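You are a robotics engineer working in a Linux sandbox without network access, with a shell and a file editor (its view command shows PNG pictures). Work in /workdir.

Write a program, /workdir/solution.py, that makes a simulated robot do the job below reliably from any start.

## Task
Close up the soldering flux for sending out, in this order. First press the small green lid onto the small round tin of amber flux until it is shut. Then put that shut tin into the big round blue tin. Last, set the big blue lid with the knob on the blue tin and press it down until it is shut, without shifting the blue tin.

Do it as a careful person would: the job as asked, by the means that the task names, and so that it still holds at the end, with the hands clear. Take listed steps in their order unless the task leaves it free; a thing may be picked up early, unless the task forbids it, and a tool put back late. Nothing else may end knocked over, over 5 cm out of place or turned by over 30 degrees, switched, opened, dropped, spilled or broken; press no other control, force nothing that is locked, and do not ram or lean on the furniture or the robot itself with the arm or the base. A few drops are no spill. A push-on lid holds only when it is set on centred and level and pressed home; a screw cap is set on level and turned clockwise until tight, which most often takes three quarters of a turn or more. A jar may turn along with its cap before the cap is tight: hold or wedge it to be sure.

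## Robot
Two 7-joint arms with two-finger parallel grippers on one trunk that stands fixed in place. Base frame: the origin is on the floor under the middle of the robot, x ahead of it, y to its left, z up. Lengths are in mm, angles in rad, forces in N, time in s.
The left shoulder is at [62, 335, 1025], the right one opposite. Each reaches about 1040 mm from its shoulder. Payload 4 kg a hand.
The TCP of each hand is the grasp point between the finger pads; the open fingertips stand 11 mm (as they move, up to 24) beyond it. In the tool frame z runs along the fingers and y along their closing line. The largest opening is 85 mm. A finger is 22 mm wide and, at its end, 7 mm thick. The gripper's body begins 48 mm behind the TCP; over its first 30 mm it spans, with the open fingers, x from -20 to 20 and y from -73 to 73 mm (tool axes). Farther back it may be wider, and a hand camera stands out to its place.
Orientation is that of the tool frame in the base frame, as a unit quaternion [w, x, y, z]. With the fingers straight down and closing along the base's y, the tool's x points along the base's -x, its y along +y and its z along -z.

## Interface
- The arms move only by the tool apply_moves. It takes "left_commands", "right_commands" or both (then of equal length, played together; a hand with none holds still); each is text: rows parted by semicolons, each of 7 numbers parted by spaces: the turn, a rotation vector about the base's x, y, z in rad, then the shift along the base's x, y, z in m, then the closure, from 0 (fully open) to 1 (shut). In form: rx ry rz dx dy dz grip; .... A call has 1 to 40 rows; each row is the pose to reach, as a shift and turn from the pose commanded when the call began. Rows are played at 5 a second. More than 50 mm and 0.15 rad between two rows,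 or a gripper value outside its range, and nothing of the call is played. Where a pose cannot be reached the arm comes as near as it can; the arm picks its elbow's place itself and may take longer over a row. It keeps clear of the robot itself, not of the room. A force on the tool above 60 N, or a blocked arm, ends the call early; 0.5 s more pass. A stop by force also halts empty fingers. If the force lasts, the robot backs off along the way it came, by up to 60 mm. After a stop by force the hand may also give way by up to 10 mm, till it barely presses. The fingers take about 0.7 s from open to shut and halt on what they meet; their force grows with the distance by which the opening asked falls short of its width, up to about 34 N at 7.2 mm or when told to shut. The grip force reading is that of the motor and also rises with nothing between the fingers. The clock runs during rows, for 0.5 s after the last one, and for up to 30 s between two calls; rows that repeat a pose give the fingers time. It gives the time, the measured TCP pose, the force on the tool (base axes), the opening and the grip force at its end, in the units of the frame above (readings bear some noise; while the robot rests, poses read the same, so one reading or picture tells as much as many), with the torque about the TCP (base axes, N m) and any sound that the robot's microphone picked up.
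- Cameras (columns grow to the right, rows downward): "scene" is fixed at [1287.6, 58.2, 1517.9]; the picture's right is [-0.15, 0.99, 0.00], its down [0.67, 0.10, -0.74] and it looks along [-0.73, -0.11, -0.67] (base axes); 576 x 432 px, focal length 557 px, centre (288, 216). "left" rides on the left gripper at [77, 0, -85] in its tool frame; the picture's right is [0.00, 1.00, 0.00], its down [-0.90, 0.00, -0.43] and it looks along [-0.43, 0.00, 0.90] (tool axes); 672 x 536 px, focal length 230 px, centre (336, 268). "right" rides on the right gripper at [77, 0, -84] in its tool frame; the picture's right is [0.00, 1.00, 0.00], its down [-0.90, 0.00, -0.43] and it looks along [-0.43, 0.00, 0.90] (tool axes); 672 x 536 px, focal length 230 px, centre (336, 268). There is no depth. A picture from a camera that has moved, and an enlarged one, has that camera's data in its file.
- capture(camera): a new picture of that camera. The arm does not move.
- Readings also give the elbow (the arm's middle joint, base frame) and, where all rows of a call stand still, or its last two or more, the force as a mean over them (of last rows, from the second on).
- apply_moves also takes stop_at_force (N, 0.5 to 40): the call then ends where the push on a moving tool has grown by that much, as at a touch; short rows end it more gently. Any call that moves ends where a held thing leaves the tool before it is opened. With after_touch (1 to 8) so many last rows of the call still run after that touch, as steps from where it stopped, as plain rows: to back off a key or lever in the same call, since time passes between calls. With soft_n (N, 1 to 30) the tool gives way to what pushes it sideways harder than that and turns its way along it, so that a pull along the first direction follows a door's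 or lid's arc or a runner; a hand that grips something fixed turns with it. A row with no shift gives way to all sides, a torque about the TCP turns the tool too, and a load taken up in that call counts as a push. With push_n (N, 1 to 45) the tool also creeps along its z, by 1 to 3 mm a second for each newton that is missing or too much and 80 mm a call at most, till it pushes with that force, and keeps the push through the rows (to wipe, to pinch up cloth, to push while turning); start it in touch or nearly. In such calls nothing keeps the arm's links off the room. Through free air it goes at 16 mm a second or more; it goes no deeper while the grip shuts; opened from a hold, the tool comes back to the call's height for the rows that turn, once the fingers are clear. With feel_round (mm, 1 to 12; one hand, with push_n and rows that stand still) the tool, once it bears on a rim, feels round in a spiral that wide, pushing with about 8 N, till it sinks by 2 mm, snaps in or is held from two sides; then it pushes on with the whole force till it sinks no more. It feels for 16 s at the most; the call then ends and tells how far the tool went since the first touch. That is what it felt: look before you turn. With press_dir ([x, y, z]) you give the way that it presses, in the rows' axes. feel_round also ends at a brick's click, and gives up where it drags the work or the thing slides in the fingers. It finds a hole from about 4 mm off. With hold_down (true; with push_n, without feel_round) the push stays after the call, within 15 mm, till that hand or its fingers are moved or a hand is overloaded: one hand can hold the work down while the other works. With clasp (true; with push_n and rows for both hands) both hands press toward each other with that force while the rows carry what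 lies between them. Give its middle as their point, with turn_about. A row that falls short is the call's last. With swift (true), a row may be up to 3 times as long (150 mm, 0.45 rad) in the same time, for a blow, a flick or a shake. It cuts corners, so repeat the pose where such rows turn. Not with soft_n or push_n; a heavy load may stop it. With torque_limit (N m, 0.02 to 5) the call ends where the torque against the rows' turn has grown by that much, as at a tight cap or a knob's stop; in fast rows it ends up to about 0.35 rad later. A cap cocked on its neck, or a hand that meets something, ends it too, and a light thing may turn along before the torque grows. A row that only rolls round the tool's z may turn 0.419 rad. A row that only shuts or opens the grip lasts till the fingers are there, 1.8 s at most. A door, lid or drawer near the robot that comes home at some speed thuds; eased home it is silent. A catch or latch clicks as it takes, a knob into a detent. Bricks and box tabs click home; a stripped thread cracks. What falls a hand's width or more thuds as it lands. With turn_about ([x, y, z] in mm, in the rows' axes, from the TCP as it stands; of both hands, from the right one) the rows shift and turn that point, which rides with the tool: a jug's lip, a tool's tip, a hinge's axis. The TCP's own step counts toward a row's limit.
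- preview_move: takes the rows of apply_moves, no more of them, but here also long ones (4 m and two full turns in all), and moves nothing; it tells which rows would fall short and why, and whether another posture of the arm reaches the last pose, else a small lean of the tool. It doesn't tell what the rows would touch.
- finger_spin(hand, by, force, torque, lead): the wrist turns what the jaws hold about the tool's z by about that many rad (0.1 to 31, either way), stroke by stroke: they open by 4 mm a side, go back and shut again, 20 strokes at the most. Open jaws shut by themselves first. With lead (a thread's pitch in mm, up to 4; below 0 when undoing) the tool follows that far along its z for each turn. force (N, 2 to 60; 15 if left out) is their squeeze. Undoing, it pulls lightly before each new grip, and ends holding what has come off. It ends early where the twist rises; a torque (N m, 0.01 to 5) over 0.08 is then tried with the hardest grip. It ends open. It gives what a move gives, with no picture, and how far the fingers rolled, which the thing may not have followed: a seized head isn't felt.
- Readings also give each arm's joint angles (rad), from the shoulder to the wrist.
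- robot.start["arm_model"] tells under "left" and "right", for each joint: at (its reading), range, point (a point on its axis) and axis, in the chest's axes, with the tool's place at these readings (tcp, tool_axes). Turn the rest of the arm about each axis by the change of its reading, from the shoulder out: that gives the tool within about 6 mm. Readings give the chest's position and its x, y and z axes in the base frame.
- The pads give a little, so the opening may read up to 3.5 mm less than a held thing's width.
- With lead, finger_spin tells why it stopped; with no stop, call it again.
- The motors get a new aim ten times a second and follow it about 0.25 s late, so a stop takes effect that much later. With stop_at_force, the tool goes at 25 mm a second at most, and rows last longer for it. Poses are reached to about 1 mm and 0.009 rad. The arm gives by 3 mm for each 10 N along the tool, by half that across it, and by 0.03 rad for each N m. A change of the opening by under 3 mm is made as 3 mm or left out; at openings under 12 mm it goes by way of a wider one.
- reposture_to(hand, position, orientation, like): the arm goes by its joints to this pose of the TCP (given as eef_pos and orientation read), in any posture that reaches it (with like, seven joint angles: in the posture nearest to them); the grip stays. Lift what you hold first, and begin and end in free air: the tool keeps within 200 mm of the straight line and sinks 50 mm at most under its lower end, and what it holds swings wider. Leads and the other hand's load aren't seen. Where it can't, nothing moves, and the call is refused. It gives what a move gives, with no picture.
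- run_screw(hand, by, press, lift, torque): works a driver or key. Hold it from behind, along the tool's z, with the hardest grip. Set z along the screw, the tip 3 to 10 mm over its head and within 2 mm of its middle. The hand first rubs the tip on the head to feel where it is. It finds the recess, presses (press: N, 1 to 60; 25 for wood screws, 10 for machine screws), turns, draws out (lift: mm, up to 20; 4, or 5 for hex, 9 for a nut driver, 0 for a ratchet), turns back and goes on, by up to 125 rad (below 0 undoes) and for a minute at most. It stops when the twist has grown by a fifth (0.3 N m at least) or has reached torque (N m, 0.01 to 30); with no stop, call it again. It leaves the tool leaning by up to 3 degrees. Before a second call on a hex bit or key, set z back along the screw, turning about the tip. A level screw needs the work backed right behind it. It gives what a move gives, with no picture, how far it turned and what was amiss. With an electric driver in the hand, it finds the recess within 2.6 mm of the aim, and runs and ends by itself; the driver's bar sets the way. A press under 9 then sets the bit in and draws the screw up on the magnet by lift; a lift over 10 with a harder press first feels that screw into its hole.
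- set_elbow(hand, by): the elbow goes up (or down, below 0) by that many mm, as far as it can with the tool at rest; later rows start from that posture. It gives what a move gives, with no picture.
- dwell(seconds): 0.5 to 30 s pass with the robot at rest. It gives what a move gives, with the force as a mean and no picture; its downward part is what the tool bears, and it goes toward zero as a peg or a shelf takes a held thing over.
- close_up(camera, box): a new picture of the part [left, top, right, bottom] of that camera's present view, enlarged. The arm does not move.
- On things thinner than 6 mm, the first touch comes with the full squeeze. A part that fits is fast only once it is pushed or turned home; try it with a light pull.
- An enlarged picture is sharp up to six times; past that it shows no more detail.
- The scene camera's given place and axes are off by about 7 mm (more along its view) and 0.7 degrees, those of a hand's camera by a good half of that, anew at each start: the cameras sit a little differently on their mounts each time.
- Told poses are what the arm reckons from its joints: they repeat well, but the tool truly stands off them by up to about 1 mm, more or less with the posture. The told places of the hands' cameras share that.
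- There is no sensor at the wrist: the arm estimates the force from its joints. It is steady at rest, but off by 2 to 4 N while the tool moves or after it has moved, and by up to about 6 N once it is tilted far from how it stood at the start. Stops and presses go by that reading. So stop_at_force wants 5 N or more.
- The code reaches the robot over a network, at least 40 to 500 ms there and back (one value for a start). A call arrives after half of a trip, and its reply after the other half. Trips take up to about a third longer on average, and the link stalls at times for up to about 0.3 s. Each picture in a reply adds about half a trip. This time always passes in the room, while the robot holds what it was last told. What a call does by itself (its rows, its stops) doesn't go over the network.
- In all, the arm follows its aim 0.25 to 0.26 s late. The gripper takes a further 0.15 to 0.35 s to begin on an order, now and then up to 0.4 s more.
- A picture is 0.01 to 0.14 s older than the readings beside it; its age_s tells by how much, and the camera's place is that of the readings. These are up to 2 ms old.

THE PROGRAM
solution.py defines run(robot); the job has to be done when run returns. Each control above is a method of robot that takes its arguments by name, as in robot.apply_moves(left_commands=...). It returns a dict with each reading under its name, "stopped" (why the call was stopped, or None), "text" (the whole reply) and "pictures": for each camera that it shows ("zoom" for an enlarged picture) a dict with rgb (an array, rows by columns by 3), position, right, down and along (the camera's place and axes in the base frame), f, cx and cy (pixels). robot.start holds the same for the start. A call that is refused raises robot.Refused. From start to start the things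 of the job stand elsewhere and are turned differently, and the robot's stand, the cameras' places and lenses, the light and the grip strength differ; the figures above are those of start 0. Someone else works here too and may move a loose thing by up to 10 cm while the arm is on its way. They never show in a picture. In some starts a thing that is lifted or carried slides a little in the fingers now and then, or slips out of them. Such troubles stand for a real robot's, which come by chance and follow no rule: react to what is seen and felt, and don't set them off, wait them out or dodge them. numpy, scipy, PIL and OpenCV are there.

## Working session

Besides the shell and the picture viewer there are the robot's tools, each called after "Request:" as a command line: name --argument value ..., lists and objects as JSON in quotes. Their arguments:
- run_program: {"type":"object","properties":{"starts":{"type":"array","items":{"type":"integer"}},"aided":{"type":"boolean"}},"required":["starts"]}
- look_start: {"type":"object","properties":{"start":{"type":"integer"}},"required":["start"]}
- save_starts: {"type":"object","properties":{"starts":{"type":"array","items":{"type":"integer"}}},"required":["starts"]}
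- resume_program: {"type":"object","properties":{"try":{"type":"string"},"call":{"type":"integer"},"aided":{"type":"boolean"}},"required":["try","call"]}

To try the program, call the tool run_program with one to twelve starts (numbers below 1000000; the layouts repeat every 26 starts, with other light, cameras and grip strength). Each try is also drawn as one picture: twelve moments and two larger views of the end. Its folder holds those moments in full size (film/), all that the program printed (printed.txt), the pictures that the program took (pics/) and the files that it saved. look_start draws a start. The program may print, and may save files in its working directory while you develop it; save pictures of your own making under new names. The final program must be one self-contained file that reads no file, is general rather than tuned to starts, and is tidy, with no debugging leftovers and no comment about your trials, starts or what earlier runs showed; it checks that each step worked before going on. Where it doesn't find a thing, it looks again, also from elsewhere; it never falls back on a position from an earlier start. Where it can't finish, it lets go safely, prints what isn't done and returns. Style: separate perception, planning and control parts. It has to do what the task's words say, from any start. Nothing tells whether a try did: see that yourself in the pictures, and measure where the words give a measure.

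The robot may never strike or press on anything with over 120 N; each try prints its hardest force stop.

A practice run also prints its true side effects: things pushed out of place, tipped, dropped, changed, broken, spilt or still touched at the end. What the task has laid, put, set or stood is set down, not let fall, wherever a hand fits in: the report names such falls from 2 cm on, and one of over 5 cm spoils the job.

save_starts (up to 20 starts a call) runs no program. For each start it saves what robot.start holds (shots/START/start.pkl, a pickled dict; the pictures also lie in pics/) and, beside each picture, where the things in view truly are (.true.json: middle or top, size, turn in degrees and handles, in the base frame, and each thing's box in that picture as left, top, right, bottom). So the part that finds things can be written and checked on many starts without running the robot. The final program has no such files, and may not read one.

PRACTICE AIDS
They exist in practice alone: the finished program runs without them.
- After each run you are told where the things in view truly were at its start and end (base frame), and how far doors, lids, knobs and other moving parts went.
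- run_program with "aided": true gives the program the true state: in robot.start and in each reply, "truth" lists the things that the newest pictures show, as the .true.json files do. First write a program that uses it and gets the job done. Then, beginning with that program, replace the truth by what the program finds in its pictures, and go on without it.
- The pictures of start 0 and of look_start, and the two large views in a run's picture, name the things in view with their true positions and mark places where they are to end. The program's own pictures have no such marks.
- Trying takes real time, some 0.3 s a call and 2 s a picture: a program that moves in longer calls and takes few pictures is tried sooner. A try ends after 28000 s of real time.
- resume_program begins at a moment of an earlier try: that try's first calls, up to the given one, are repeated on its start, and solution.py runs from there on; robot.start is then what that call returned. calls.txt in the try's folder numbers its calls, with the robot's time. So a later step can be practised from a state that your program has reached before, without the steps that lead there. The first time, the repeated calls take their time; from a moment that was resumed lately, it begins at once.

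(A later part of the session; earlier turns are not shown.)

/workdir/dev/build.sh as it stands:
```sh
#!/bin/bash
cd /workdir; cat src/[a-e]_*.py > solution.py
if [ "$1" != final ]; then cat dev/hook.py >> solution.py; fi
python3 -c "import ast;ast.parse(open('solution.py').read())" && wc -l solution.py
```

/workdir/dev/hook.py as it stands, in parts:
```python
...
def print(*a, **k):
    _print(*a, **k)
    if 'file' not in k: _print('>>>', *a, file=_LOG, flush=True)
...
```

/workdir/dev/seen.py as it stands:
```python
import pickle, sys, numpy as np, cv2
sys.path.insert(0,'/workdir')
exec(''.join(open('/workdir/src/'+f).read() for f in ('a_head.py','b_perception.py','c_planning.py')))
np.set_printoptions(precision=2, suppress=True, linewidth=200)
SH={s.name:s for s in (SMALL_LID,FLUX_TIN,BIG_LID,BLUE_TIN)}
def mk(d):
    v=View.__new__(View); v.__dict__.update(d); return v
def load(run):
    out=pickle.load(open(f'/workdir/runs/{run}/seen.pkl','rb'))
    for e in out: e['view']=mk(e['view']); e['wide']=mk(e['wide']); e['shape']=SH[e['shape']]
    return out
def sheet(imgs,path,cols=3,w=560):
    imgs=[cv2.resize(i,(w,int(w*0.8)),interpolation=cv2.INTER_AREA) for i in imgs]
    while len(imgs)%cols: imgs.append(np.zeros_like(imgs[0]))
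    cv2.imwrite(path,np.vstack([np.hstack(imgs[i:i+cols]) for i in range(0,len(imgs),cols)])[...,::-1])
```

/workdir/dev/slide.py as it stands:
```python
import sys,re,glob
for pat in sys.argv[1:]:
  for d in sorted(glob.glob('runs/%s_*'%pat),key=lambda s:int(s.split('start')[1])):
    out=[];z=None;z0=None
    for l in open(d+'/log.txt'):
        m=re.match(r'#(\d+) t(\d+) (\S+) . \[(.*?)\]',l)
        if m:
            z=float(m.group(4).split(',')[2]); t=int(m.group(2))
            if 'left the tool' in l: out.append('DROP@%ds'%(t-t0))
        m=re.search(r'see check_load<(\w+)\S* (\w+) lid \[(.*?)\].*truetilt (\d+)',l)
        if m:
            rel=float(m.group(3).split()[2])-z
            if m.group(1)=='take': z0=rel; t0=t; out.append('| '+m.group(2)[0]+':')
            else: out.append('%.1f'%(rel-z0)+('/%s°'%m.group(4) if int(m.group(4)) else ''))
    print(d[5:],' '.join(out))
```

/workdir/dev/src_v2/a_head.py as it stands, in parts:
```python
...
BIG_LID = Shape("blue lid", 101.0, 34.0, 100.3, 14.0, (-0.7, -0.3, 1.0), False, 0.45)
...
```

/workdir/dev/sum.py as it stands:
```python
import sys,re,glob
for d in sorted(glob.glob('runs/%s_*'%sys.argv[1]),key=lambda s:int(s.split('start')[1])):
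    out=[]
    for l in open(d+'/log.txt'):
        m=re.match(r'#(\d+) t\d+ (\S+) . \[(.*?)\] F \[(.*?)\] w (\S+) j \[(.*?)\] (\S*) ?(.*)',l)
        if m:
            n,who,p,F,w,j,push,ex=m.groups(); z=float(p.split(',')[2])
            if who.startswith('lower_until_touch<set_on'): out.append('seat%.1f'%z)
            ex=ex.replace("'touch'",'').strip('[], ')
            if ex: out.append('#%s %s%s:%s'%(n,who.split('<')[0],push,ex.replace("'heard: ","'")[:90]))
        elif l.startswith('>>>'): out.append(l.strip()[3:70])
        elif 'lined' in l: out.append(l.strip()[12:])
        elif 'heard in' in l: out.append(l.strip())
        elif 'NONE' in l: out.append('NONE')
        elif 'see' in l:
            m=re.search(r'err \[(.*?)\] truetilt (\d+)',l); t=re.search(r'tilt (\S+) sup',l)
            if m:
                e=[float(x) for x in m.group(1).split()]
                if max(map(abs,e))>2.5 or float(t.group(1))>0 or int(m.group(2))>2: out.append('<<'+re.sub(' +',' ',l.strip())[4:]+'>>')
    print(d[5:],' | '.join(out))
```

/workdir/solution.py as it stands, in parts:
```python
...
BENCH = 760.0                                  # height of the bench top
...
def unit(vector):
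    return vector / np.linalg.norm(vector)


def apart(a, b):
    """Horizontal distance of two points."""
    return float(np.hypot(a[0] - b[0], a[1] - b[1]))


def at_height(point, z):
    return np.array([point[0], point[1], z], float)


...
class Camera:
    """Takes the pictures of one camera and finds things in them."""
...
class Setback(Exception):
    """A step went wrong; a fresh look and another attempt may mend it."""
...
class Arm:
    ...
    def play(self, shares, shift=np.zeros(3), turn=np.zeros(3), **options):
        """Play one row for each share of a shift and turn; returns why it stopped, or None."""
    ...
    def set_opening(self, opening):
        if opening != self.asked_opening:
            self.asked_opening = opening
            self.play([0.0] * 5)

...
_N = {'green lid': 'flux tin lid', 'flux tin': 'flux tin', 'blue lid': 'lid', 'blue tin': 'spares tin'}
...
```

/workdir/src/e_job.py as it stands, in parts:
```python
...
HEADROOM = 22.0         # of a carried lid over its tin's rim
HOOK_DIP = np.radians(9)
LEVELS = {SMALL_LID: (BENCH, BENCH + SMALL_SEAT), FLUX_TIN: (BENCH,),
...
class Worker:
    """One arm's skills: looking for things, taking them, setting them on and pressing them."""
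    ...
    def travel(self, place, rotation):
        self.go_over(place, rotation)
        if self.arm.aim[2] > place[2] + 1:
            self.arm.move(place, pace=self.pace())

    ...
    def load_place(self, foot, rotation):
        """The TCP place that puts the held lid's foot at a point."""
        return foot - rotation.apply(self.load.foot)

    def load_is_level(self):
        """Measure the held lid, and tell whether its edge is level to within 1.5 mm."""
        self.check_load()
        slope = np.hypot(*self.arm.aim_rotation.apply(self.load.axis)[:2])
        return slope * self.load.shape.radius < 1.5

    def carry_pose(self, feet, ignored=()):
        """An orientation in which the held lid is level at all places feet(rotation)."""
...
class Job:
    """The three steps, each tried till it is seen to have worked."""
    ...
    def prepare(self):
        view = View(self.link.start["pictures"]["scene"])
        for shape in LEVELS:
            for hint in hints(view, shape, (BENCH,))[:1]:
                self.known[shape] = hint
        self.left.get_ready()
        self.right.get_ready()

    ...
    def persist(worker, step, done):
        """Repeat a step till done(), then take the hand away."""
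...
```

Request:
run_program --starts '[26,33,3,7,28,31,32,34]' --aided true

```text
start 26: the program ran to its end; ended at 319 s after 194 calls; force stops 0; side effects: none; picture: runs/015_start26/film.png
truly, at the start (base frame, mm): flux tin middle [690.0, -241.0, 769.0], turned 52.0 degrees; spares tin middle [711.0, -64.0, 802.0], turned 17.0 degrees; lid middle [740.0, 250.0, 777.0], turned -90.0 degrees
truly, at the end (base frame, mm): spares tin middle [711.0, -64.0, 802.0], turned 17.0 degrees; lid middle [712.0, -64.0, 849.0], turned -113.0 degrees; six volt battery middle [915.0, 395.0, 813.0], turned -93.0 degrees; torch charging plug middle [688.0, -701.0, 797.0], turned -90.0 degrees; torch slider middle [631.0, -705.0, 792.0], slid to 0.0 (shut 0.0, open 7.0); yellow torch middle [649.0, -705.0, 775.0], turned -90.0 degrees; six volt battery middle [975.0, 391.0, 813.0], turned -89.0 degrees; soldering iron switch middle [649.0, -785.0, 800.0], turned to -12.0 degrees (shut -12.0, open 12.0); black meter lead middle [925.0, 233.0, 763.0]; fan bottom plate middle [1004.0, -464.0, 787.0], turned -68.0 degrees; power strip switch middle [740.0, -785.0, 800.0], turned to 12.0 degrees (shut -12.0, open 12.0); red battery connector middle [1011.0, -472.0, 807.0], turned -68.0 degrees; worn power switch button middle [981.0, -578.0, 807.0], slid to -0.0 (shut 0.0, open 3.0); worn power switch middle [989.0, -564.0, 805.0], turned -118.0 degrees; black battery wire middle [1011.0, -439.0, 796.0]
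truly, parts that move: torch slider slides from 0 (shut) to 7 (open) mm: 0 at the start, 0 to 0 on the way, 0 at the end; soldering iron switch turns from -12 (shut) to 12 (open) degrees: -12 at the start, -12 to -12 on the way, -12 at the end; power strip switch turns from -12 (shut) to 12 (open) degrees: 12 at the start, 12 to 12 on the way, 12 at the end; new power switch button slides from 0 (shut) to 3 (open) mm: -0 at the start, -0 to -0 on the way, -0 at the end; worn power switch button slides from 0 (shut) to 3 (open) mm: -0 at the start, -0 to -0 on the way, -0 at the end; fan speed slider slides from 0 (shut) to 5 (open) mm: 0 at the start, 0 to 0 on the way, 0 at the end; voltmeter dial turns from 0 (shut) to 90 (open) degrees: 0 at the start, 0 to 0 on the way, 0 at the end; brass wool slides from 0 (shut) to 11 (open) mm: -0 at the start, -0 to -0 on the way, -0 at the end
Setback: the right hand was stopped on its way (stopped in row 6 (right hand): the held thing left the tool; the commanded pose is now the measured one).
Setback: the left hand was stopped on its way (stopped in row 7 (left hand): the held thing left the tool; the commanded pose is now the measured one).
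All three steps are done.

start 33: the program ran to its end; ended at 287 s after 169 calls; force stops 0; side effects: none; picture: runs/015_start33/film.png
truly, at the start (base frame, mm): flux tin middle [597.0, -197.0, 769.0], turned 21.0 degrees; spares tin middle [693.0, -10.0, 802.0], turned 179.0 degrees; lid middle [690.0, 350.0, 777.0], turned -90.0 degrees
truly, at the end (base frame, mm): spares tin middle [693.0, -10.0, 802.0], turned 179.0 degrees; lid middle [693.0, -10.0, 849.0], turned -121.0 degrees; torch charging plug middle [638.0, -601.0, 797.0], turned -90.0 degrees; torch slider middle [581.0, -605.0, 792.0], slid to 0.0 (shut 0.0, open 7.0); yellow torch middle [599.0, -605.0, 775.0], turned -90.0 degrees; six volt battery middle [865.0, 495.0, 813.0], turned -93.0 degrees; soldering iron switch middle [599.0, -685.0, 800.0], turned to -12.0 degrees (shut -12.0, open 12.0); power strip switch middle [690.0, -685.0, 800.0], turned to 12.0 degrees (shut -12.0, open 12.0); black meter lead middle [875.0, 333.0, 763.0]; six volt battery middle [925.0, 491.0, 813.0], turned -89.0 degrees; worn power switch button middle [931.0, -478.0, 807.0], slid to -0.0 (shut 0.0, open 3.0); worn power switch middle [939.0, -464.0, 805.0], turned -118.0 degrees; power strip cord middle [795.0, -685.0, 790.0]; charger lead middle [865.0, -611.0, 778.0]; fan bottom plate middle [954.0, -364.0, 787.0], turned -68.0 degrees; soldering iron plug middle [603.0, -758.0, 810.0], turned -90.0 degrees
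truly, parts that move: voltmeter dial turns from 0 (shut) to 90 (open) degrees: 0 at the start, 0 to 0 on the way, 0 at the end; torch slider slides from 0 (shut) to 7 (open) mm: 0 at the start, 0 to 0 on the way, 0 at the end; soldering iron switch turns from -12 (shut) to 12 (open) degrees: -12 at the start, -12 to -12 on the way, -12 at the end; power strip switch turns from -12 (shut) to 12 (open) degrees: 12 at the start, 12 to 12 on the way, 12 at the end; new power switch button slides from 0 (shut) to 3 (open) mm: -0 at the start, -0 to -0 on the way, -0 at the end; worn power switch button slides from 0 (shut) to 3 (open) mm: -0 at the start, -0 to -0 on the way, -0 at the end; fan speed slider slides from 0 (shut) to 5 (open) mm: 0 at the start, 0 to 0 on the way, 0 at the end
Setback: the left hand was stopped on its way (stopped in row 6 (left hand): the held thing left the tool; the commanded pose is now the measured one).
All three steps are done.

start 3: the program ran to its end; ended at 310 s after 146 calls; force stops 0; side effects: none; picture: runs/015_start3/film.png
truly, at the start (base frame, mm): flux tin middle [782.0, -135.0, 769.0], turned 78.0 degrees; spares tin middle [728.0, 64.0, 802.0], turned 177.0 degrees; lid middle [740.0, 300.0, 777.0], turned -90.0 degrees
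truly, at the end (base frame, mm): spares tin middle [727.0, 63.0, 802.0], turned 177.0 degrees; lid middle [727.0, 63.0, 848.0], turned -108.0 degrees; torch charging plug middle [688.0, -651.0, 797.0], turned -90.0 degrees; torch slider middle [631.0, -655.0, 792.0], slid to 0.0 (shut 0.0, open 7.0); yellow torch middle [649.0, -655.0, 775.0], turned -90.0 degrees; six volt battery middle [915.0, 445.0, 813.0], turned -93.0 degrees; soldering iron switch middle [649.0, -735.0, 800.0], turned to -12.0 degrees (shut -12.0, open 12.0); power strip switch middle [740.0, -735.0, 800.0], turned to 12.0 degrees (shut -12.0, open 12.0); six volt battery middle [975.0, 441.0, 813.0], turned -89.0 degrees; black meter lead middle [925.0, 283.0, 763.0]; worn power switch button middle [981.0, -528.0, 807.0], slid to -0.0 (shut 0.0, open 3.0); fan bottom plate middle [1004.0, -414.0, 787.0], turned -68.0 degrees; worn power switch middle [989.0, -514.0, 805.0], turned -118.0 degrees; soldering iron plug middle [653.0, -808.0, 810.0], turned -90.0 degrees; red battery connector middle [1011.0, -422.0, 807.0], turned -68.0 degrees; power strip cord middle [845.0, -735.0, 790.0]
truly, parts that move: torch slider slides from 0 (shut) to 7 (open) mm: 0 at the start, 0 to 0 on the way, 0 at the end; soldering iron switch turns from -12 (shut) to 12 (open) degrees: -12 at the start, -12 to -12 on the way, -12 at the end; power strip switch turns from -12 (shut) to 12 (open) degrees: 12 at the start, 12 to 12 on the way, 12 at the end; new power switch button slides from 0 (shut) to 3 (open) mm: -0 at the start, -0 to -0 on the way, -0 at the end; voltmeter dial turns from 0 (shut) to 90 (open) degrees: 0 at the start, 0 to 0 on the way, 0 at the end; brass wool slides from 0 (shut) to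 11 (open) mm: -0 at the start, -0 to -0 on the way, -0 at the end; worn power switch button slides from 0 (shut) to 3 (open) mm: -0 at the start, -0 to -0 on the way, -0 at the end
All three steps are done.

start 7: the program ran to its end; ended at 280 s after 143 calls; force stops 0; side effects: none; picture: runs/015_start7/film.png
truly, at the start (base frame, mm): flux tin middle [597.0, -197.0, 769.0], turned 21.0 degrees; spares tin middle [693.0, -10.0, 802.0], turned 179.0 degrees; lid middle [690.0, 350.0, 777.0], turned -90.0 degrees
truly, at the end (base frame, mm): spares tin middle [693.0, -10.0, 802.0], turned 179.0 degrees; lid middle [693.0, -10.0, 849.0], turned -120.0 degrees; torch charging plug middle [638.0, -601.0, 797.0], turned -90.0 degrees; torch slider middle [581.0, -605.0, 792.0], slid to 0.0 (shut 0.0, open 7.0); yellow torch middle [599.0, -605.0, 775.0], turned -90.0 degrees; six volt battery middle [865.0, 495.0, 813.0], turned -93.0 degrees; soldering iron switch middle [599.0, -685.0, 800.0], turned to -12.0 degrees (shut -12.0, open 12.0); power strip switch middle [690.0, -685.0, 800.0], turned to 12.0 degrees (shut -12.0, open 12.0); black meter lead middle [875.0, 333.0, 763.0]; worn power switch button middle [931.0, -478.0, 807.0], slid to -0.0 (shut 0.0, open 3.0); worn power switch middle [939.0, -464.0, 805.0], turned -118.0 degrees; power strip cord middle [795.0, -685.0, 790.0]; charger lead middle [865.0, -611.0, 778.0]; fan bottom plate middle [954.0, -364.0, 787.0], turned -68.0 degrees; soldering iron plug middle [603.0, -758.0, 810.0], turned -90.0 degrees; power strip plug middle [693.0, -758.0, 810.0], turned -90.0 degrees
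truly, parts that move: voltmeter dial turns from 0 (shut) to 90 (open) degrees: 0 at the start, 0 to 0 on the way, 0 at the end; torch slider slides from 0 (shut) to 7 (open) mm: 0 at the start, 0 to 0 on the way, 0 at the end; soldering iron switch turns from -12 (shut) to 12 (open) degrees: -12 at the start, -12 to -12 on the way, -12 at the end; power strip switch turns from -12 (shut) to 12 (open) degrees: 12 at the start, 12 to 12 on the way, 12 at the end; new power switch button slides from 0 (shut) to 3 (open) mm: -0 at the start, -0 to -0 on the way, -0 at the end; worn power switch button slides from 0 (shut) to 3 (open) mm: -0 at the start, -0 to -0 on the way, -0 at the end; fan speed slider slides from 0 (shut) to 5 (open) mm: 0 at the start, 0 to 0 on the way, 0 at the end; brass wool slides from 0 (shut) to 11 (open) mm: -0 at the start, -0 to -0 on the way, -0 at the end
All three steps are done.

start 28: the program ran to its end; ended at 257 s after 149 calls; force stops 0; side effects: none; picture: runs/015_start28/film.png
truly, at the start (base frame, mm): flux tin middle [811.0, -386.0, 769.0], turned 126.0 degrees; spares tin middle [728.0, 28.0, 802.0], turned -39.0 degrees; lid middle [740.0, 300.0, 777.0], turned -90.0 degrees
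truly, at the end (base frame, mm): spares tin middle [728.0, 28.0, 802.0], turned -39.0 degrees; lid middle [728.0, 28.0, 848.0], turned -111.0 degrees; torch charging plug middle [688.0, -651.0, 797.0], turned -90.0 degrees; torch slider middle [631.0, -655.0, 792.0], slid to 0.0 (shut 0.0, open 7.0); yellow torch middle [649.0, -655.0, 775.0], turned -90.0 degrees; six volt battery middle [915.0, 445.0, 813.0], turned -93.0 degrees; soldering iron switch middle [649.0, -735.0, 800.0], turned to -12.0 degrees (shut -12.0, open 12.0); power strip switch middle [740.0, -735.0, 800.0], turned to 12.0 degrees (shut -12.0, open 12.0); six volt battery middle [975.0, 441.0, 813.0], turned -89.0 degrees; black meter lead middle [925.0, 283.0, 763.0]; worn power switch button middle [981.0, -528.0, 807.0], slid to -0.0 (shut 0.0, open 3.0); fan bottom plate middle [1004.0, -414.0, 787.0], turned -68.0 degrees; worn power switch middle [989.0, -514.0, 805.0], turned -118.0 degrees; soldering iron plug middle [653.0, -808.0, 810.0], turned -90.0 degrees; red battery connector middle [1011.0, -422.0, 807.0], turned -68.0 degrees; black battery wire middle [1011.0, -389.0, 796.0]
truly, parts that move: torch slider slides from 0 (shut) to 7 (open) mm: 0 at the start, 0 to 0 on the way, 0 at the end; soldering iron switch turns from -12 (shut) to 12 (open) degrees: -12 at the start, -12 to -12 on the way, -12 at the end; power strip switch turns from -12 (shut) to 12 (open) degrees: 12 at the start, 12 to 12 on the way, 12 at the end; new power switch button slides from 0 (shut) to 3 (open) mm: -0 at the start, -0 to -0 on the way, -0 at the end; worn power switch button slides from 0 (shut) to 3 (open) mm: -0 at the start, -0 to -0 on the way, -0 at the end; voltmeter dial turns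 from 0 (shut) to 90 (open) degrees: 0 at the start, 0 to 0 on the way, 0 at the end; fan speed slider slides from 0 (shut) to 5 (open) mm: 0 at the start, 0 to 0 on the way, 0 at the end; night lamp slider slides from 0 (shut) to 5 (open) mm: 0 at the start, 0 to 0 on the way, 0 at the end
All three steps are done.

start 31: the program ran to its end; ended at 378 s after 193 calls; force stops 0; side effects: none; picture: runs/015_start31/film.png
truly, at the start (base frame, mm): flux tin middle [811.0, -357.0, 769.0], turned -74.0 degrees; spares tin middle [759.0, 33.0, 802.0], turned 96.0 degrees; lid middle [790.0, 300.0, 777.0], turned -90.0 degrees
truly, at the end (base frame, mm): spares tin middle [759.0, 33.0, 802.0], turned 96.0 degrees; lid middle [759.0, 33.0, 849.0], turned -110.0 degrees; torch slider middle [681.0, -655.0, 792.0], slid to 0.0 (shut 0.0, open 7.0); torch charging plug middle [738.0, -651.0, 797.0], turned -90.0 degrees; yellow torch middle [699.0, -655.0, 775.0], turned -90.0 degrees; soldering iron switch middle [699.0, -735.0, 800.0], turned to -12.0 degrees (shut -12.0, open 12.0); six volt battery middle [965.0, 445.0, 813.0], turned -93.0 degrees; power strip switch middle [791.0, -735.0, 800.0], turned to 12.0 degrees (shut -12.0, open 12.0); soldering iron plug middle [703.0, -808.0, 810.0], turned -90.0 degrees
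truly, parts that move: soldering iron switch turns from -12 (shut) to 12 (open) degrees: -12 at the start, -12 to -12 on the way, -12 at the end; power strip switch turns from -12 (shut) to 12 (open) degrees: 12 at the start, 12 to 12 on the way, 12 at the end; new power switch button slides from 0 (shut) to 3 (open) mm: -0 at the start, -0 to -0 on the way, -0 at the end; worn power switch button slides from 0 (shut) to 3 (open) mm: -0 at the start, -0 to -0 on the way, -0 at the end; voltmeter dial turns from 0 (shut) to 90 (open) degrees: 0 at the start, 0 to 0 on the way, 0 at the end; fan speed slider slides from 0 (shut) to 5 (open) mm: 0 at the start, 0 to 0 on the way, 0 at the end; torch slider slides from 0 (shut) to 7 (open) mm: 0 at the start, 0 to 0 on the way, 0 at the end; brass wool slides from 0 (shut) to 11 (open) mm: -0 at the start, -0 to -0 on the way, -0 at the end
Setback: the blue tin is no longer where it was.
All three steps are done.

start 32: the program ran to its end; ended at 311 s after 149 calls; force stops 0; side effects: none; picture: runs/015_start32/film.png
truly, at the start (base frame, mm): flux tin middle [677.0, -160.0, 769.0], turned -24.0 degrees; spares tin middle [686.0, 69.0, 802.0], turned -80.0 degrees; lid middle [740.0, 300.0, 777.0], turned -90.0 degrees
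truly, at the end (base frame, mm): spares tin middle [686.0, 69.0, 802.0], turned -80.0 degrees; lid middle [686.0, 68.0, 849.0], turned -110.0 degrees; torch charging plug middle [688.0, -651.0, 797.0], turned -90.0 degrees; torch slider middle [631.0, -655.0, 792.0], slid to 0.0 (shut 0.0, open 7.0); yellow torch middle [649.0, -655.0, 775.0], turned -90.0 degrees; six volt battery middle [915.0, 445.0, 813.0], turned -93.0 degrees; soldering iron switch middle [649.0, -735.0, 800.0], turned to -12.0 degrees (shut -12.0, open 12.0); power strip switch middle [740.0, -735.0, 800.0], turned to 12.0 degrees (shut -12.0, open 12.0); six volt battery middle [975.0, 441.0, 813.0], turned -89.0 degrees; black meter lead middle [925.0, 283.0, 763.0]; worn power switch button middle [981.0, -528.0, 807.0], slid to -0.0 (shut 0.0, open 3.0); fan bottom plate middle [1004.0, -414.0, 787.0], turned -68.0 degrees; worn power switch middle [989.0, -514.0, 805.0], turned -118.0 degrees; soldering iron plug middle [653.0, -808.0, 810.0], turned -90.0 degrees; power strip cord middle [845.0, -735.0, 790.0]; charger lead middle [915.0, -661.0, 778.0]
truly, parts that move: soldering iron switch turns from -12 (shut) to 12 (open) degrees: -12 at the start, -12 to -12 on the way, -12 at the end; power strip switch turns from -12 (shut) to 12 (open) degrees: 12 at the start, 12 to 12 on the way, 12 at the end; new power switch button slides from 0 (shut) to 3 (open) mm: -0 at the start, -0 to -0 on the way, -0 at the end; voltmeter dial turns from 0 (shut) to 90 (open) degrees: 0 at the start, 0 to 0 on the way, 0 at the end; brass wool slides from 0 (shut) to 11 (open) mm: -0 at the start, -0 to -0 on the way, -0 at the end; torch slider slides from 0 (shut) to 7 (open) mm: 0 at the start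, 0 to 0 on the way, 0 at the end; worn power switch button slides from 0 (shut) to 3 (open) mm: -0 at the start, -0 to -0 on the way, -0 at the end
All three steps are done.

start 34: the program ran to its end; ended at 319 s after 143 calls; force stops 0; side effects: none; picture: runs/015_start34/film.png
truly, at the start (base frame, mm): flux tin middle [757.0, -270.0, 769.0], turned 134.0 degrees; spares tin middle [733.0, 2.0, 802.0], turned -5.0 degrees; lid middle [790.0, 300.0, 777.0], turned -90.0 degrees
truly, at the end (base frame, mm): spares tin middle [733.0, 2.0, 802.0], turned -5.0 degrees; lid middle [733.0, 1.0, 849.0], turned -114.0 degrees; torch slider middle [681.0, -655.0, 792.0], slid to 0.0 (shut 0.0, open 7.0); torch charging plug middle [738.0, -651.0, 797.0], turned -90.0 degrees; yellow torch middle [699.0, -655.0, 775.0], turned -90.0 degrees; soldering iron switch middle [699.0, -735.0, 800.0], turned to -12.0 degrees (shut -12.0, open 12.0); power strip switch middle [790.0, -735.0, 800.0], turned to 12.0 degrees (shut -12.0, open 12.0); soldering iron plug middle [703.0, -808.0, 810.0], turned -90.0 degrees
truly, parts that move: soldering iron switch turns from -12 (shut) to 12 (open) degrees: -12 at the start, -12 to -12 on the way, -12 at the end; power strip switch turns from -12 (shut) to 12 (open) degrees: 12 at the start, 12 to 12 on the way, 12 at the end; new power switch button slides from 0 (shut) to 3 (open) mm: -0 at the start, -0 to -0 on the way, -0 at the end; worn power switch button slides from 0 (shut) to 3 (open) mm: -0 at the start, -0 to -0 on the way, -0 at the end; fan speed slider slides from 0 (shut) to 5 (open) mm: 0 at the start, 0 to 0 on the way, 0 at the end; torch slider slides from 0 (shut) to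 7 (open) mm: 0 at the start, 0 to 0 on the way, 0 at the end; voltmeter dial turns from 0 (shut) to 90 (open) degrees: 0 at the start, 0 to 0 on the way, 0 at the end
All three steps are done.
```

```bash
cd /workdir; python3 dev/slide.py 015 | cut -c1-200; python3 dev/sum.py 015 | cut -c1-700; grep -n "no longer" -B8 -A3 runs/015_start31/log.txt | cut -c1-170
```

```text
015_start3 | g: 0.2 | g: 0.4 | b: -3.5/1°
015_start7 | g: 0.2 | g: 0.4 | b: -0.2
015_start26 | g: DROP@9s | g: -0.6/6° | g: -0.3 | b: DROP@2s | b: -5.3/1°
015_start28 | g: 0.2 | g: 0.3 | b: -2.4/1°
015_start31 | g: 0.5 | g: -0.1 | b: -1.4/8° -1.5/2° -2.5/6° | b: 0.4
015_start32 | g: -0.0 | g: -0.2 | b: 0.3
015_start33 | g: 0.2 | g: -0.3 | b: DROP@2s | b: 0.4
015_start34 | g: -0.0 | g: -0.3 | b: 0.2
015_start3 seat795.0 | #56 push24:'snap' | <<look<search<shut_blue_tin blue lid [739.28 300.16 758.56] tilt 0.8 sup 1.00 err [-0.72 0.16 -1.44] truetilt 0>> |  [-0.01  0.29  0.45] | seat879.3 | #127 lower_until_touch:'snap' |  All three steps are done.
015_start7 seat795.1 | #56 push24:'snap' |  [-0.02  0.03  0.51] | seat876.1 | #125 set_opening:'snap' |  All three steps are done.
015_start26 #37 move:'stopped in row 6 (right hand): the held thing left the tool; the commanded pose is now th |  Setback: the right hand was stopped on its way (stopped in row 6 ( | <<look<search<shut_flux_tin green lid [ 660.86 -251.38 772.32] tilt 18.2 sup 0.86 err [2.86 1.62 1.32] truetilt 22>> | <<look<search<approach green lid [ 660.31 -251.37 772.1 ] tilt 18.5 sup 0.86 err [2.31 1.63 1.1 ] truetilt 22>> | <<check_load<take<shut_flux_tin green lid [ 660.01 -250.22 769.89] tilt 17.3 sup 0.78 err [ 2.01 1.78 -1.11] truetilt 23>> | <<check_load<load_is_level<hold_over green lid [ 690.54 -240.13 799.91] tilt 0.0 sup 0.67 err [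 0.54 0.87 -2.09] truetilt 6>> | seat786.9 | #81 push24:'snap' 
015_start28 seat796.3 | #55 push17:'snap' |  [ 0.06  0.87 -0.13] | seat878.6 | #130 lower_until_touch:'snap' |  All three steps are done.
015_start31 seat795.8 | #56 push24:'snap' | <<check_load<load_is_level<hold_over blue lid [757.84 28.86 865.04] tilt 7.9 sup 0.69 err [-1.16 -2.14 1.04] truetilt 8>> | <<check_load<load_is_level<hold_over blue lid [759.01 31.14 866.25] tilt 2.2 sup 0.68 err [ 0.01 -0.86 1.25] truetilt 2>> | <<check_load<load_is_level<hold_over blue lid [758.74 28.8 865.05] tilt 5.6 sup 0.65 err [-0.26 -1.2 1.05] truetilt 6>> |  Setback: the blue tin is no longer where it was. |  [0.07 0.28 0.17] | seat877.0 | #175 set_opening:'snap' |  All three steps are done.
015_start32 seat796.7 | #56 push24:'snap' | <<look<search<shut_blue_tin blue lid [738.19 299.52 759.91] tilt 0.6 sup 0.99 err [-1.81 -0.48 -0.09] truetilt 0>> |  [ 0.5   0.02 -0.14] | seat876.9 | #131 set_opening:'snap' |  All three steps are done.
015_start33 seat795.6 | #56 push24:'snap' | #115 move:'stopped in row 6 (left hand): the held thing left the tool; the commanded pose is now the |  Setback: the left hand was stopped on its way (stopped in row 6 (l |  [-0.48  0.73 -0.32] | seat877.1 | #151 set_opening:'snap' |  All three steps are done.
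015_start34 seat795.7 | #55 push17:'snap' |  [ 0.28 -0.05 -0.11] | seat877.6 | #125 set_opening:'snap' |  All three steps are done.
98-#126 t254 move<hold_over<set_on l [758.1, 29.5, 911.9] F [0.8, 0.2, -0.1] w 20.0 j [1.0, 0.1, 0.9, -0.0]  
99-   see check_load<load_is_level<hold_over blue lid [759.01  31.14 866.25] tilt 2.2 sup 0.68 err [ 0.01 -0.86  1.25] truetilt 2
100-#129 t258 move<go_over<travel l [773.8, 167.8, 912.3] F [0.4, 1.1, -0.2] w 20.0 j [1.1, 0.1, 0.7, 0.2]  
101-   see look<hold_over<set_on blue tin [759.29  32.17 760.19] tilt 0.0 sup 0.47 err [ 0.29 -0.83  0.69] truetilt 0
102-#132 t263 move<hold_over<set_on l [757.4, 28.4, 911.7] F [0.6, -0.5, -0.6] w 20.0 j [1.0, 0.1, 0.9, -0.1]  
103-   see check_load<load_is_level<hold_over blue lid [758.74  28.8  865.05] tilt 5.6 sup 0.65 err [-0.26 -1.2   1.05] truetilt 6
104-#135 t268 move<go_over<travel l [773.2, 165.9, 912.6] F [1.7, -0.6, 0.5] w 20.0 j [1.1, 0.1, 0.8, 0.1]  
105-#138 t273 move<go_over<travel l [795.7, 278.3, 912.7] F [-0.2, -1.9, -0.1] w 20.0 j [1.1, 0.1, 0.8, 0.1]  
106:>>> Setback: the blue tin is no longer where it was.
107-#141 t275 recover l [795.6, 278.2, 912.5] F [-0.2, -1.7, -0.2] w 20.0 j [1.1, 0.1, 0.8, 0.1]  
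108-#142 t278 move<go_over<travel l [790.1, 293.3, 912.5] F [-0.3, -1.1, 0.3] w 20.0 j [1.1, 0.1, 0.8, -0.1]  
109-#143 t280 move<travel<set_back l [790.5, 293.9, 827.3] F [1.5, -0.8, 0.3] w 20.0 j [1.2, 0.1, 0.7, -0.1]  
```

```bash
cd /workdir; sed -n 80,99p runs/015_start31/log.txt | cut -c1-150; echo; sed -n 108,135p runs/015_start31/log.txt | cut -c1-150; for s in 3 7 26 28 31 32 33 34; do echo $s $(grep -h "set_opening<take<shut_blue\|move<hold_over<set_on l" runs/015_start$s/log.txt | sed 's/.* w \([0-9.]*\) .*/\1/'); done;  for s in 26 27 29 30 33 36; do echo $s $(grep -h "set_opening<take<shut_blue\|move<hold_over<set_on l" runs/014_start$s/log.txt | sed 's/.* w \([0-9.]*\) .*/\1/'); done
```

```text
   see look<search<shut_blue_tin blue tin [759.21  32.6  760.24] tilt 0.0 sup 0.89 err [ 0.21 -0.4   0.74] truetilt 0
#104 t213 set_opening<approach<take l [728.6, 45.9, 919.8] F [0.4, -0.4, 1.4] w 46.4 j [1.1, -0.1, 0.8, 0.0]  
#105 t217 move<go_over<travel l [789.0, 299.0, 920.3] F [0.2, -1.3, 1.0] w 46.4 j [1.1, -0.1, 0.8, 0.1]  
#106 t219 move<travel<approach l [788.5, 299.0, 847.5] F [0.6, -1.1, 1.9] w 46.4 j [1.2, -0.1, 0.6, 0.1]  
   see look<search<approach blue lid [790.18 299.34 760.47] tilt 0.0 sup 0.75 err [ 0.18 -0.66  0.47] truetilt 0
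#109 t222 move<approach<take l [788.5, 298.8, 826.2] F [0.8, -0.5, 2.0] w 46.4 j [1.2, -0.1, 0.6, 0.1]  
#110 t226 lower_until_touch<take<shut_blue_tin l [788.8, 298.3, 802.4] F [1.3, 0.0, 2.1] w 46.4 j [1.2, -0.1, 0.5, 0.1]  ['touch']
#111 t227 move<take<shut_blue_tin l [789.0, 298.5, 804.7] F [1.1, 0.4, 0.8] w 46.4 j [1.2, -0.1, 0.5, 0.1]  
#112 t230 set_opening<take<shut_blue_tin l [789.0, 298.5, 805.0] F [0.1, 0.2, 3.6] w 21.2 j [1.2, -0.1, 0.5, 0.1]  
   see check_load<take<shut_blue_tin blue lid [789.97 297.89 760.81] tilt 0.0 sup 0.70 err [-0.03 -1.11  0.81] truetilt 0
#115 t234 move<rise_to<go_over l [788.9, 298.8, 911.3] F [0.0, -0.3, -0.2] w 21.2 j [1.1, -0.1, 0.8, 0.1]  
#116 t238 move<go_over<travel l [775.1, 171.4, 910.4] F [0.6, 0.4, -0.2] w 20.4 j [1.1, -0.1, 0.8, 0.3]  
   see look<hold_over<set_on blue tin [759.57  32.07 760.37] tilt 0.0 sup 0.66 err [ 0.57 -0.93  0.87] truetilt 0
#119 t242 move<hold_over<set_on l [758.8, 32.5, 910.6] F [0.3, 1.4, -0.3] w 20.4 j [1.0, -0.0, 0.8, 0.0]  
   see check_load<load_is_level<hold_over blue lid [757.84  28.86 865.04] tilt 7.9 sup 0.69 err [-1.16 -2.14  1.04] truetilt 8
#122 t245 move<rise_to<go_over l [759.0, 32.6, 912.6] F [1.2, 1.1, 0.1] w 20.4 j [1.0, -0.0, 0.8, 0.0]  
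#123 t248 move<go_over<travel l [774.5, 168.6, 911.9] F [1.0, -0.1, -0.5] w 20.0 j [1.1, 0.0, 0.7, 0.2]  
   see look<hold_over<set_on blue tin [759.42  31.93 760.12] tilt 0.0 sup 0.52 err [ 0.42 -1.07  0.62] truetilt 0
#126 t254 move<hold_over<set_on l [758.1, 29.5, 911.9] F [0.8, 0.2, -0.1] w 20.0 j [1.0, 0.1, 0.9, -0.0]  
   see check_load<load_is_level<hold_over blue lid [759.01  31.14 866.25] tilt 2.2 sup 0.68 err [ 0.01 -0.86  1.25] truetilt 2

#142 t278 move<go_over<travel l [790.1, 293.3, 912.5] F [-0.3, -1.1, 0.3] w 20.0 j [1.1, 0.1, 0.8, -0.1]  
#143 t280 move<travel<set_back l [790.5, 293.9, 827.3] F [1.5, -0.8, 0.3] w 20.0 j [1.2, 0.1, 0.7, -0.1]  
#144 t284 lower_until_touch<set_back<recover l [790.9, 293.2, 807.5] F [0.9, -1.1, 2.5] w 20.0 j [1.2, 0.1, 0.6, -0.2]  ['touch']
#145 t286 set_opening<let_go<recover l [790.3, 293.6, 808.3] F [1.1, -0.3, 3.3] w 45.6 j [1.2, 0.1, 0.6, -0.1]  
#146 t288 move<rise_to<let_go l [790.3, 293.3, 852.0] F [0.1, -1.4, 0.5] w 46.0 j [1.1, 0.1, 0.7, -0.1]  
#147 t290 move<rise_to<recover l [789.7, 293.4, 919.8] F [0.6, -0.1, -0.9] w 46.0 j [1.1, 0.1, 0.9, -0.1]  
   see look<search<shut_blue_tin blue lid [790.19 297.88 759.99] tilt 0.0 sup 0.86 err [ 0.19 -1.12 -0.01] truetilt 0
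#150 t295 move<withdraw<places_to_look l [620.1, 418.6, 1009.8] F [1.2, -0.4, 1.7] w 46.0 j [1.6, -0.2, 0.7, 0.3]  
#152 t301 move<hover<search l [732.5, 45.1, 919.7] F [-0.6, 0.2, 0.9] w 46.0 j [1.1, -0.0, 0.8, 0.0]  
   see look<search<shut_blue_tin blue tin [759.45  32.75 760.  ] tilt 0.0 sup 0.88 err [ 0.45 -0.25  0.5 ] truetilt 0
#155 t306 move<go_over<travel l [788.8, 297.8, 919.3] F [2.1, -1.4, -0.4] w 46.0 j [1.1, -0.1, 0.8, 0.1]  
#156 t308 move<travel<approach l [788.7, 297.7, 846.8] F [1.0, 0.7, -1.0] w 45.6 j [1.2, -0.1, 0.6, 0.1]  
   see look<search<approach blue lid [790.25 297.88 760.66] tilt 0.0 sup 0.71 err [ 0.25 -1.12  0.66] truetilt 0
#159 t311 move<approach<take l [788.6, 297.3, 826.5] F [0.7, -0.4, 1.6] w 45.6 j [1.2, -0.1, 0.6, 0.1]  
#160 t315 lower_until_touch<take<shut_blue_tin l [788.9, 297.4, 802.6] F [-0.8, 0.9, 0.3] w 46.0 j [1.2, -0.1, 0.5, 0.1]  ['touch']
#161 t316 move<take<shut_blue_tin l [789.0, 297.4, 804.8] F [-0.1, 0.1, -0.3] w 46.0 j [1.2, -0.1, 0.5, 0.1]  
#162 t319 set_opening<take<shut_blue_tin l [789.0, 297.3, 804.8] F [-0.3, -0.3, 0.6] w 20.8 j [1.2, -0.1, 0.5, 0.1]  
   see check_load<take<shut_blue_tin blue lid [789.99 296.87 761.13] tilt 0.0 sup 0.70 err [-0.01 -1.13  1.13] truetilt 0
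#165 t323 move<rise_to<go_over l [789.3, 297.4, 910.2] F [0.7, -0.4, -0.7] w 20.8 j [1.1, -0.1, 0.8, 0.1]  
#166 t327 move<go_over<travel l [775.2, 172.3, 910.1] F [0.6, -0.4, -0.7] w 20.8 j [1.1, -0.1, 0.8, 0.3]  
   see look<hold_over<set_on blue tin [759.21  31.98 760.32] tilt 0.0 sup 0.68 err [ 0.21 -1.02  0.82] truetilt 0
#169 t332 move<hold_over<set_on l [758.7, 32.3, 909.5] F [0.7, 0.6, -0.1] w 20.8 j [1.0, -0.0, 0.8, 0.0]  
   see check_load<load_is_level<hold_over blue lid [759.78  31.86 866.2 ] tilt 0.0 sup 0.69 err [-0.22 -0.14  1.2 ] truetilt 0
#172 t335 move<line_up<_l l [758.3, 32.5, 893.8] F [0.2, -0.8, 0.2] w 20.8 j [1.0, -0.0, 0.8, 0.0]  
#173 t337 move<line_up<_l l [758.2, 32.7, 891.3] F [0.6, -1.1, 0.1] w 20.8 j [1.0, -0.0, 0.8, 0.0]  
   lined up err [0.07 0.28 0.17]
#174 t341 lower_until_touch<set_on<shut_blue_tin l [758.1, 32.8, 877.0] F [-0.6, -0.3, 0.8] w 20.8 j [1.0, -0.0, 0.8, 0.0]  ['touch']
#175 t344 set_opening<let_go<set_on l [758.1, 32.9, 877.0] F [0.3, -0.9, 0.2] w 46.4 j [1.0, -0.0, 0.8, 0.0]  ['heard: snap']
3 21.1 21.1
7 21.1 21.1
26 20.9 20.9 20.9
28 20.8 20.8
31 21.2 20.4 20.0 20.0 20.8 20.8
32 20.5 20.5
33 21.2 21.2 21.2
34 20.8 20.8
26 20.9 20.9 20.9 20.9 20.9 20.9 20.9 20.9
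27 21.3 21.3
29 21.2 21.2
30 20.6 20.6
33 21.2 21.2 21.2
36 21.3 21.3
```

```bash
cd /workdir; python3 - <<'E'
exec(open('/workdir/dev/seen.py').read())
S=load('015_start31')
ims=[]
for e in S:
    if e['shape'] is BIG_LID and e['who'].startswith('check_load'): print(e['n'],e['who']); ims.append(e['wide'].rgb)
sheet(ims[:6],'dev/o.png',3,600)
E
```

```text
114 check_load<take<shut_blue_tin
121 check_load<load_is_level<hold_over
128 check_load<load_is_level<hold_over
134 check_load<load_is_level<hold_over
164 check_load<take<shut_blue_tin
171 check_load<load_is_level<hold_over
```

View /workdir/dev/o.png

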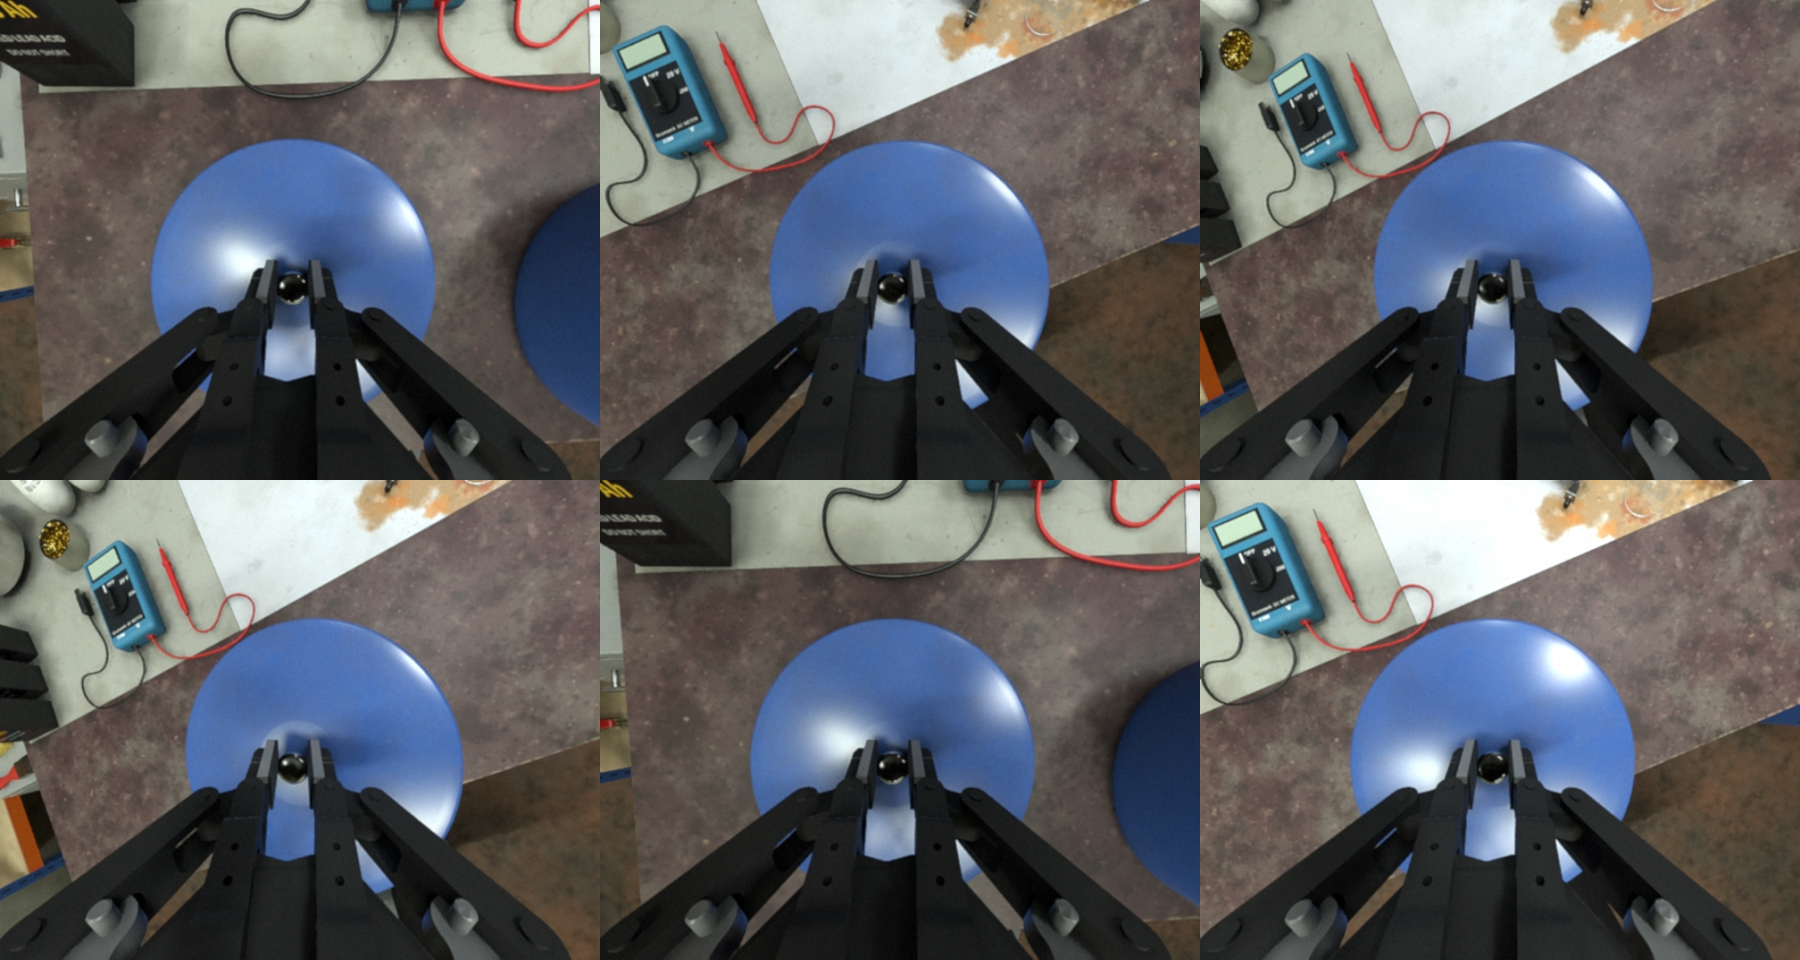

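```bash
cd /workdir; cat > dev/exp_drop.py <<'E'

# ---- experiment: let the big lid fall at an offset from the tin's middle
_look = Worker.look
def _lk(self, shape, near=None, span=250.0):
    v0 = Camera.view
    def v(cam):
        x = v0(cam); _SEEN.append(dict(shape=shape.name, view=x.__dict__, wide=x.__dict__, guess=None, true=_TRUE.get(_N[shape.name]), who='look', n=cam.link.robot.n)); return x
    Camera.view = v
    try: return _look(self, shape, near, span)
    finally: Camera.view = v0
Worker.look = _lk
_hold = Worker.hold_over; _done = []
def _h(self, tin_shape, aside):
    if _done: return _hold(self, tin_shape, aside)
    _done.append(1)
    tin = self.known[tin_shape]
    d = OFFSETS[int(round(_KEY[0]))]
    over = at_height(tin.foot, BENCH + tin_shape.height + HEADROOM)
    rotation = self.carry_pose(lambda r: [over], [tin_shape])
    self.travel(self.load_place(over + d * unit(aside(rotation)), rotation), rotation)
    self.arm.asked_opening = 30.0; self.arm.play([0.0] * 6); self.arm.set_opening(10.0)
    raise Setback('dropped at %d' % d)
Worker.hold_over = _h
_KEY = []
def _jr(self):
    t = _TRUE['spares tin']['centre']
    _KEY.append(min(range(len(TINS)), key=lambda i: apart(TINS[i], t)))
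    self.prepare(); self.flux_shut = self.flux_packed = True
    self.persist(self.left, self.shut_blue_tin, lambda: self.blue_shut)
Job.run = _jr
ATTEMPTS = 3
TINS = [(711, -64), (728, 28), (759, 33), (686, 69), (733, 2), (693, -10)]   # starts 0 2 5 6 8 7
OFFSETS = [140, 170, 110, 80, 40, 12]
E
python3 - <<'E'
def sub(f,a,b):
    s=open(f).read(); assert s.count(a)==1,(f,a,s.count(a)); open(f,'w').write(s.replace(a,b))
J='src/e_job.py'
sub(J,'''        slope = np.hypot(*self.arm.aim_rotation.apply(self.load.axis)[:2])
''','''        slope = np.hypot(*self.arm.aim_rotation.apply(self.load.axis)[:2])
        if slope > ASKEW:
            raise Setback(f"the {self.load.shape.name} has turned in the fingers")
''')
sub(J,'''HOOK_DIP =''','''ASKEW = np.radians(4)   # a lid that is tilted more than this is set down flat and taken anew
HOOK_DIP =''')
E
dev/build.sh; cat dev/exp_drop.py >> solution.py
```

```text
1154 solution.py
```

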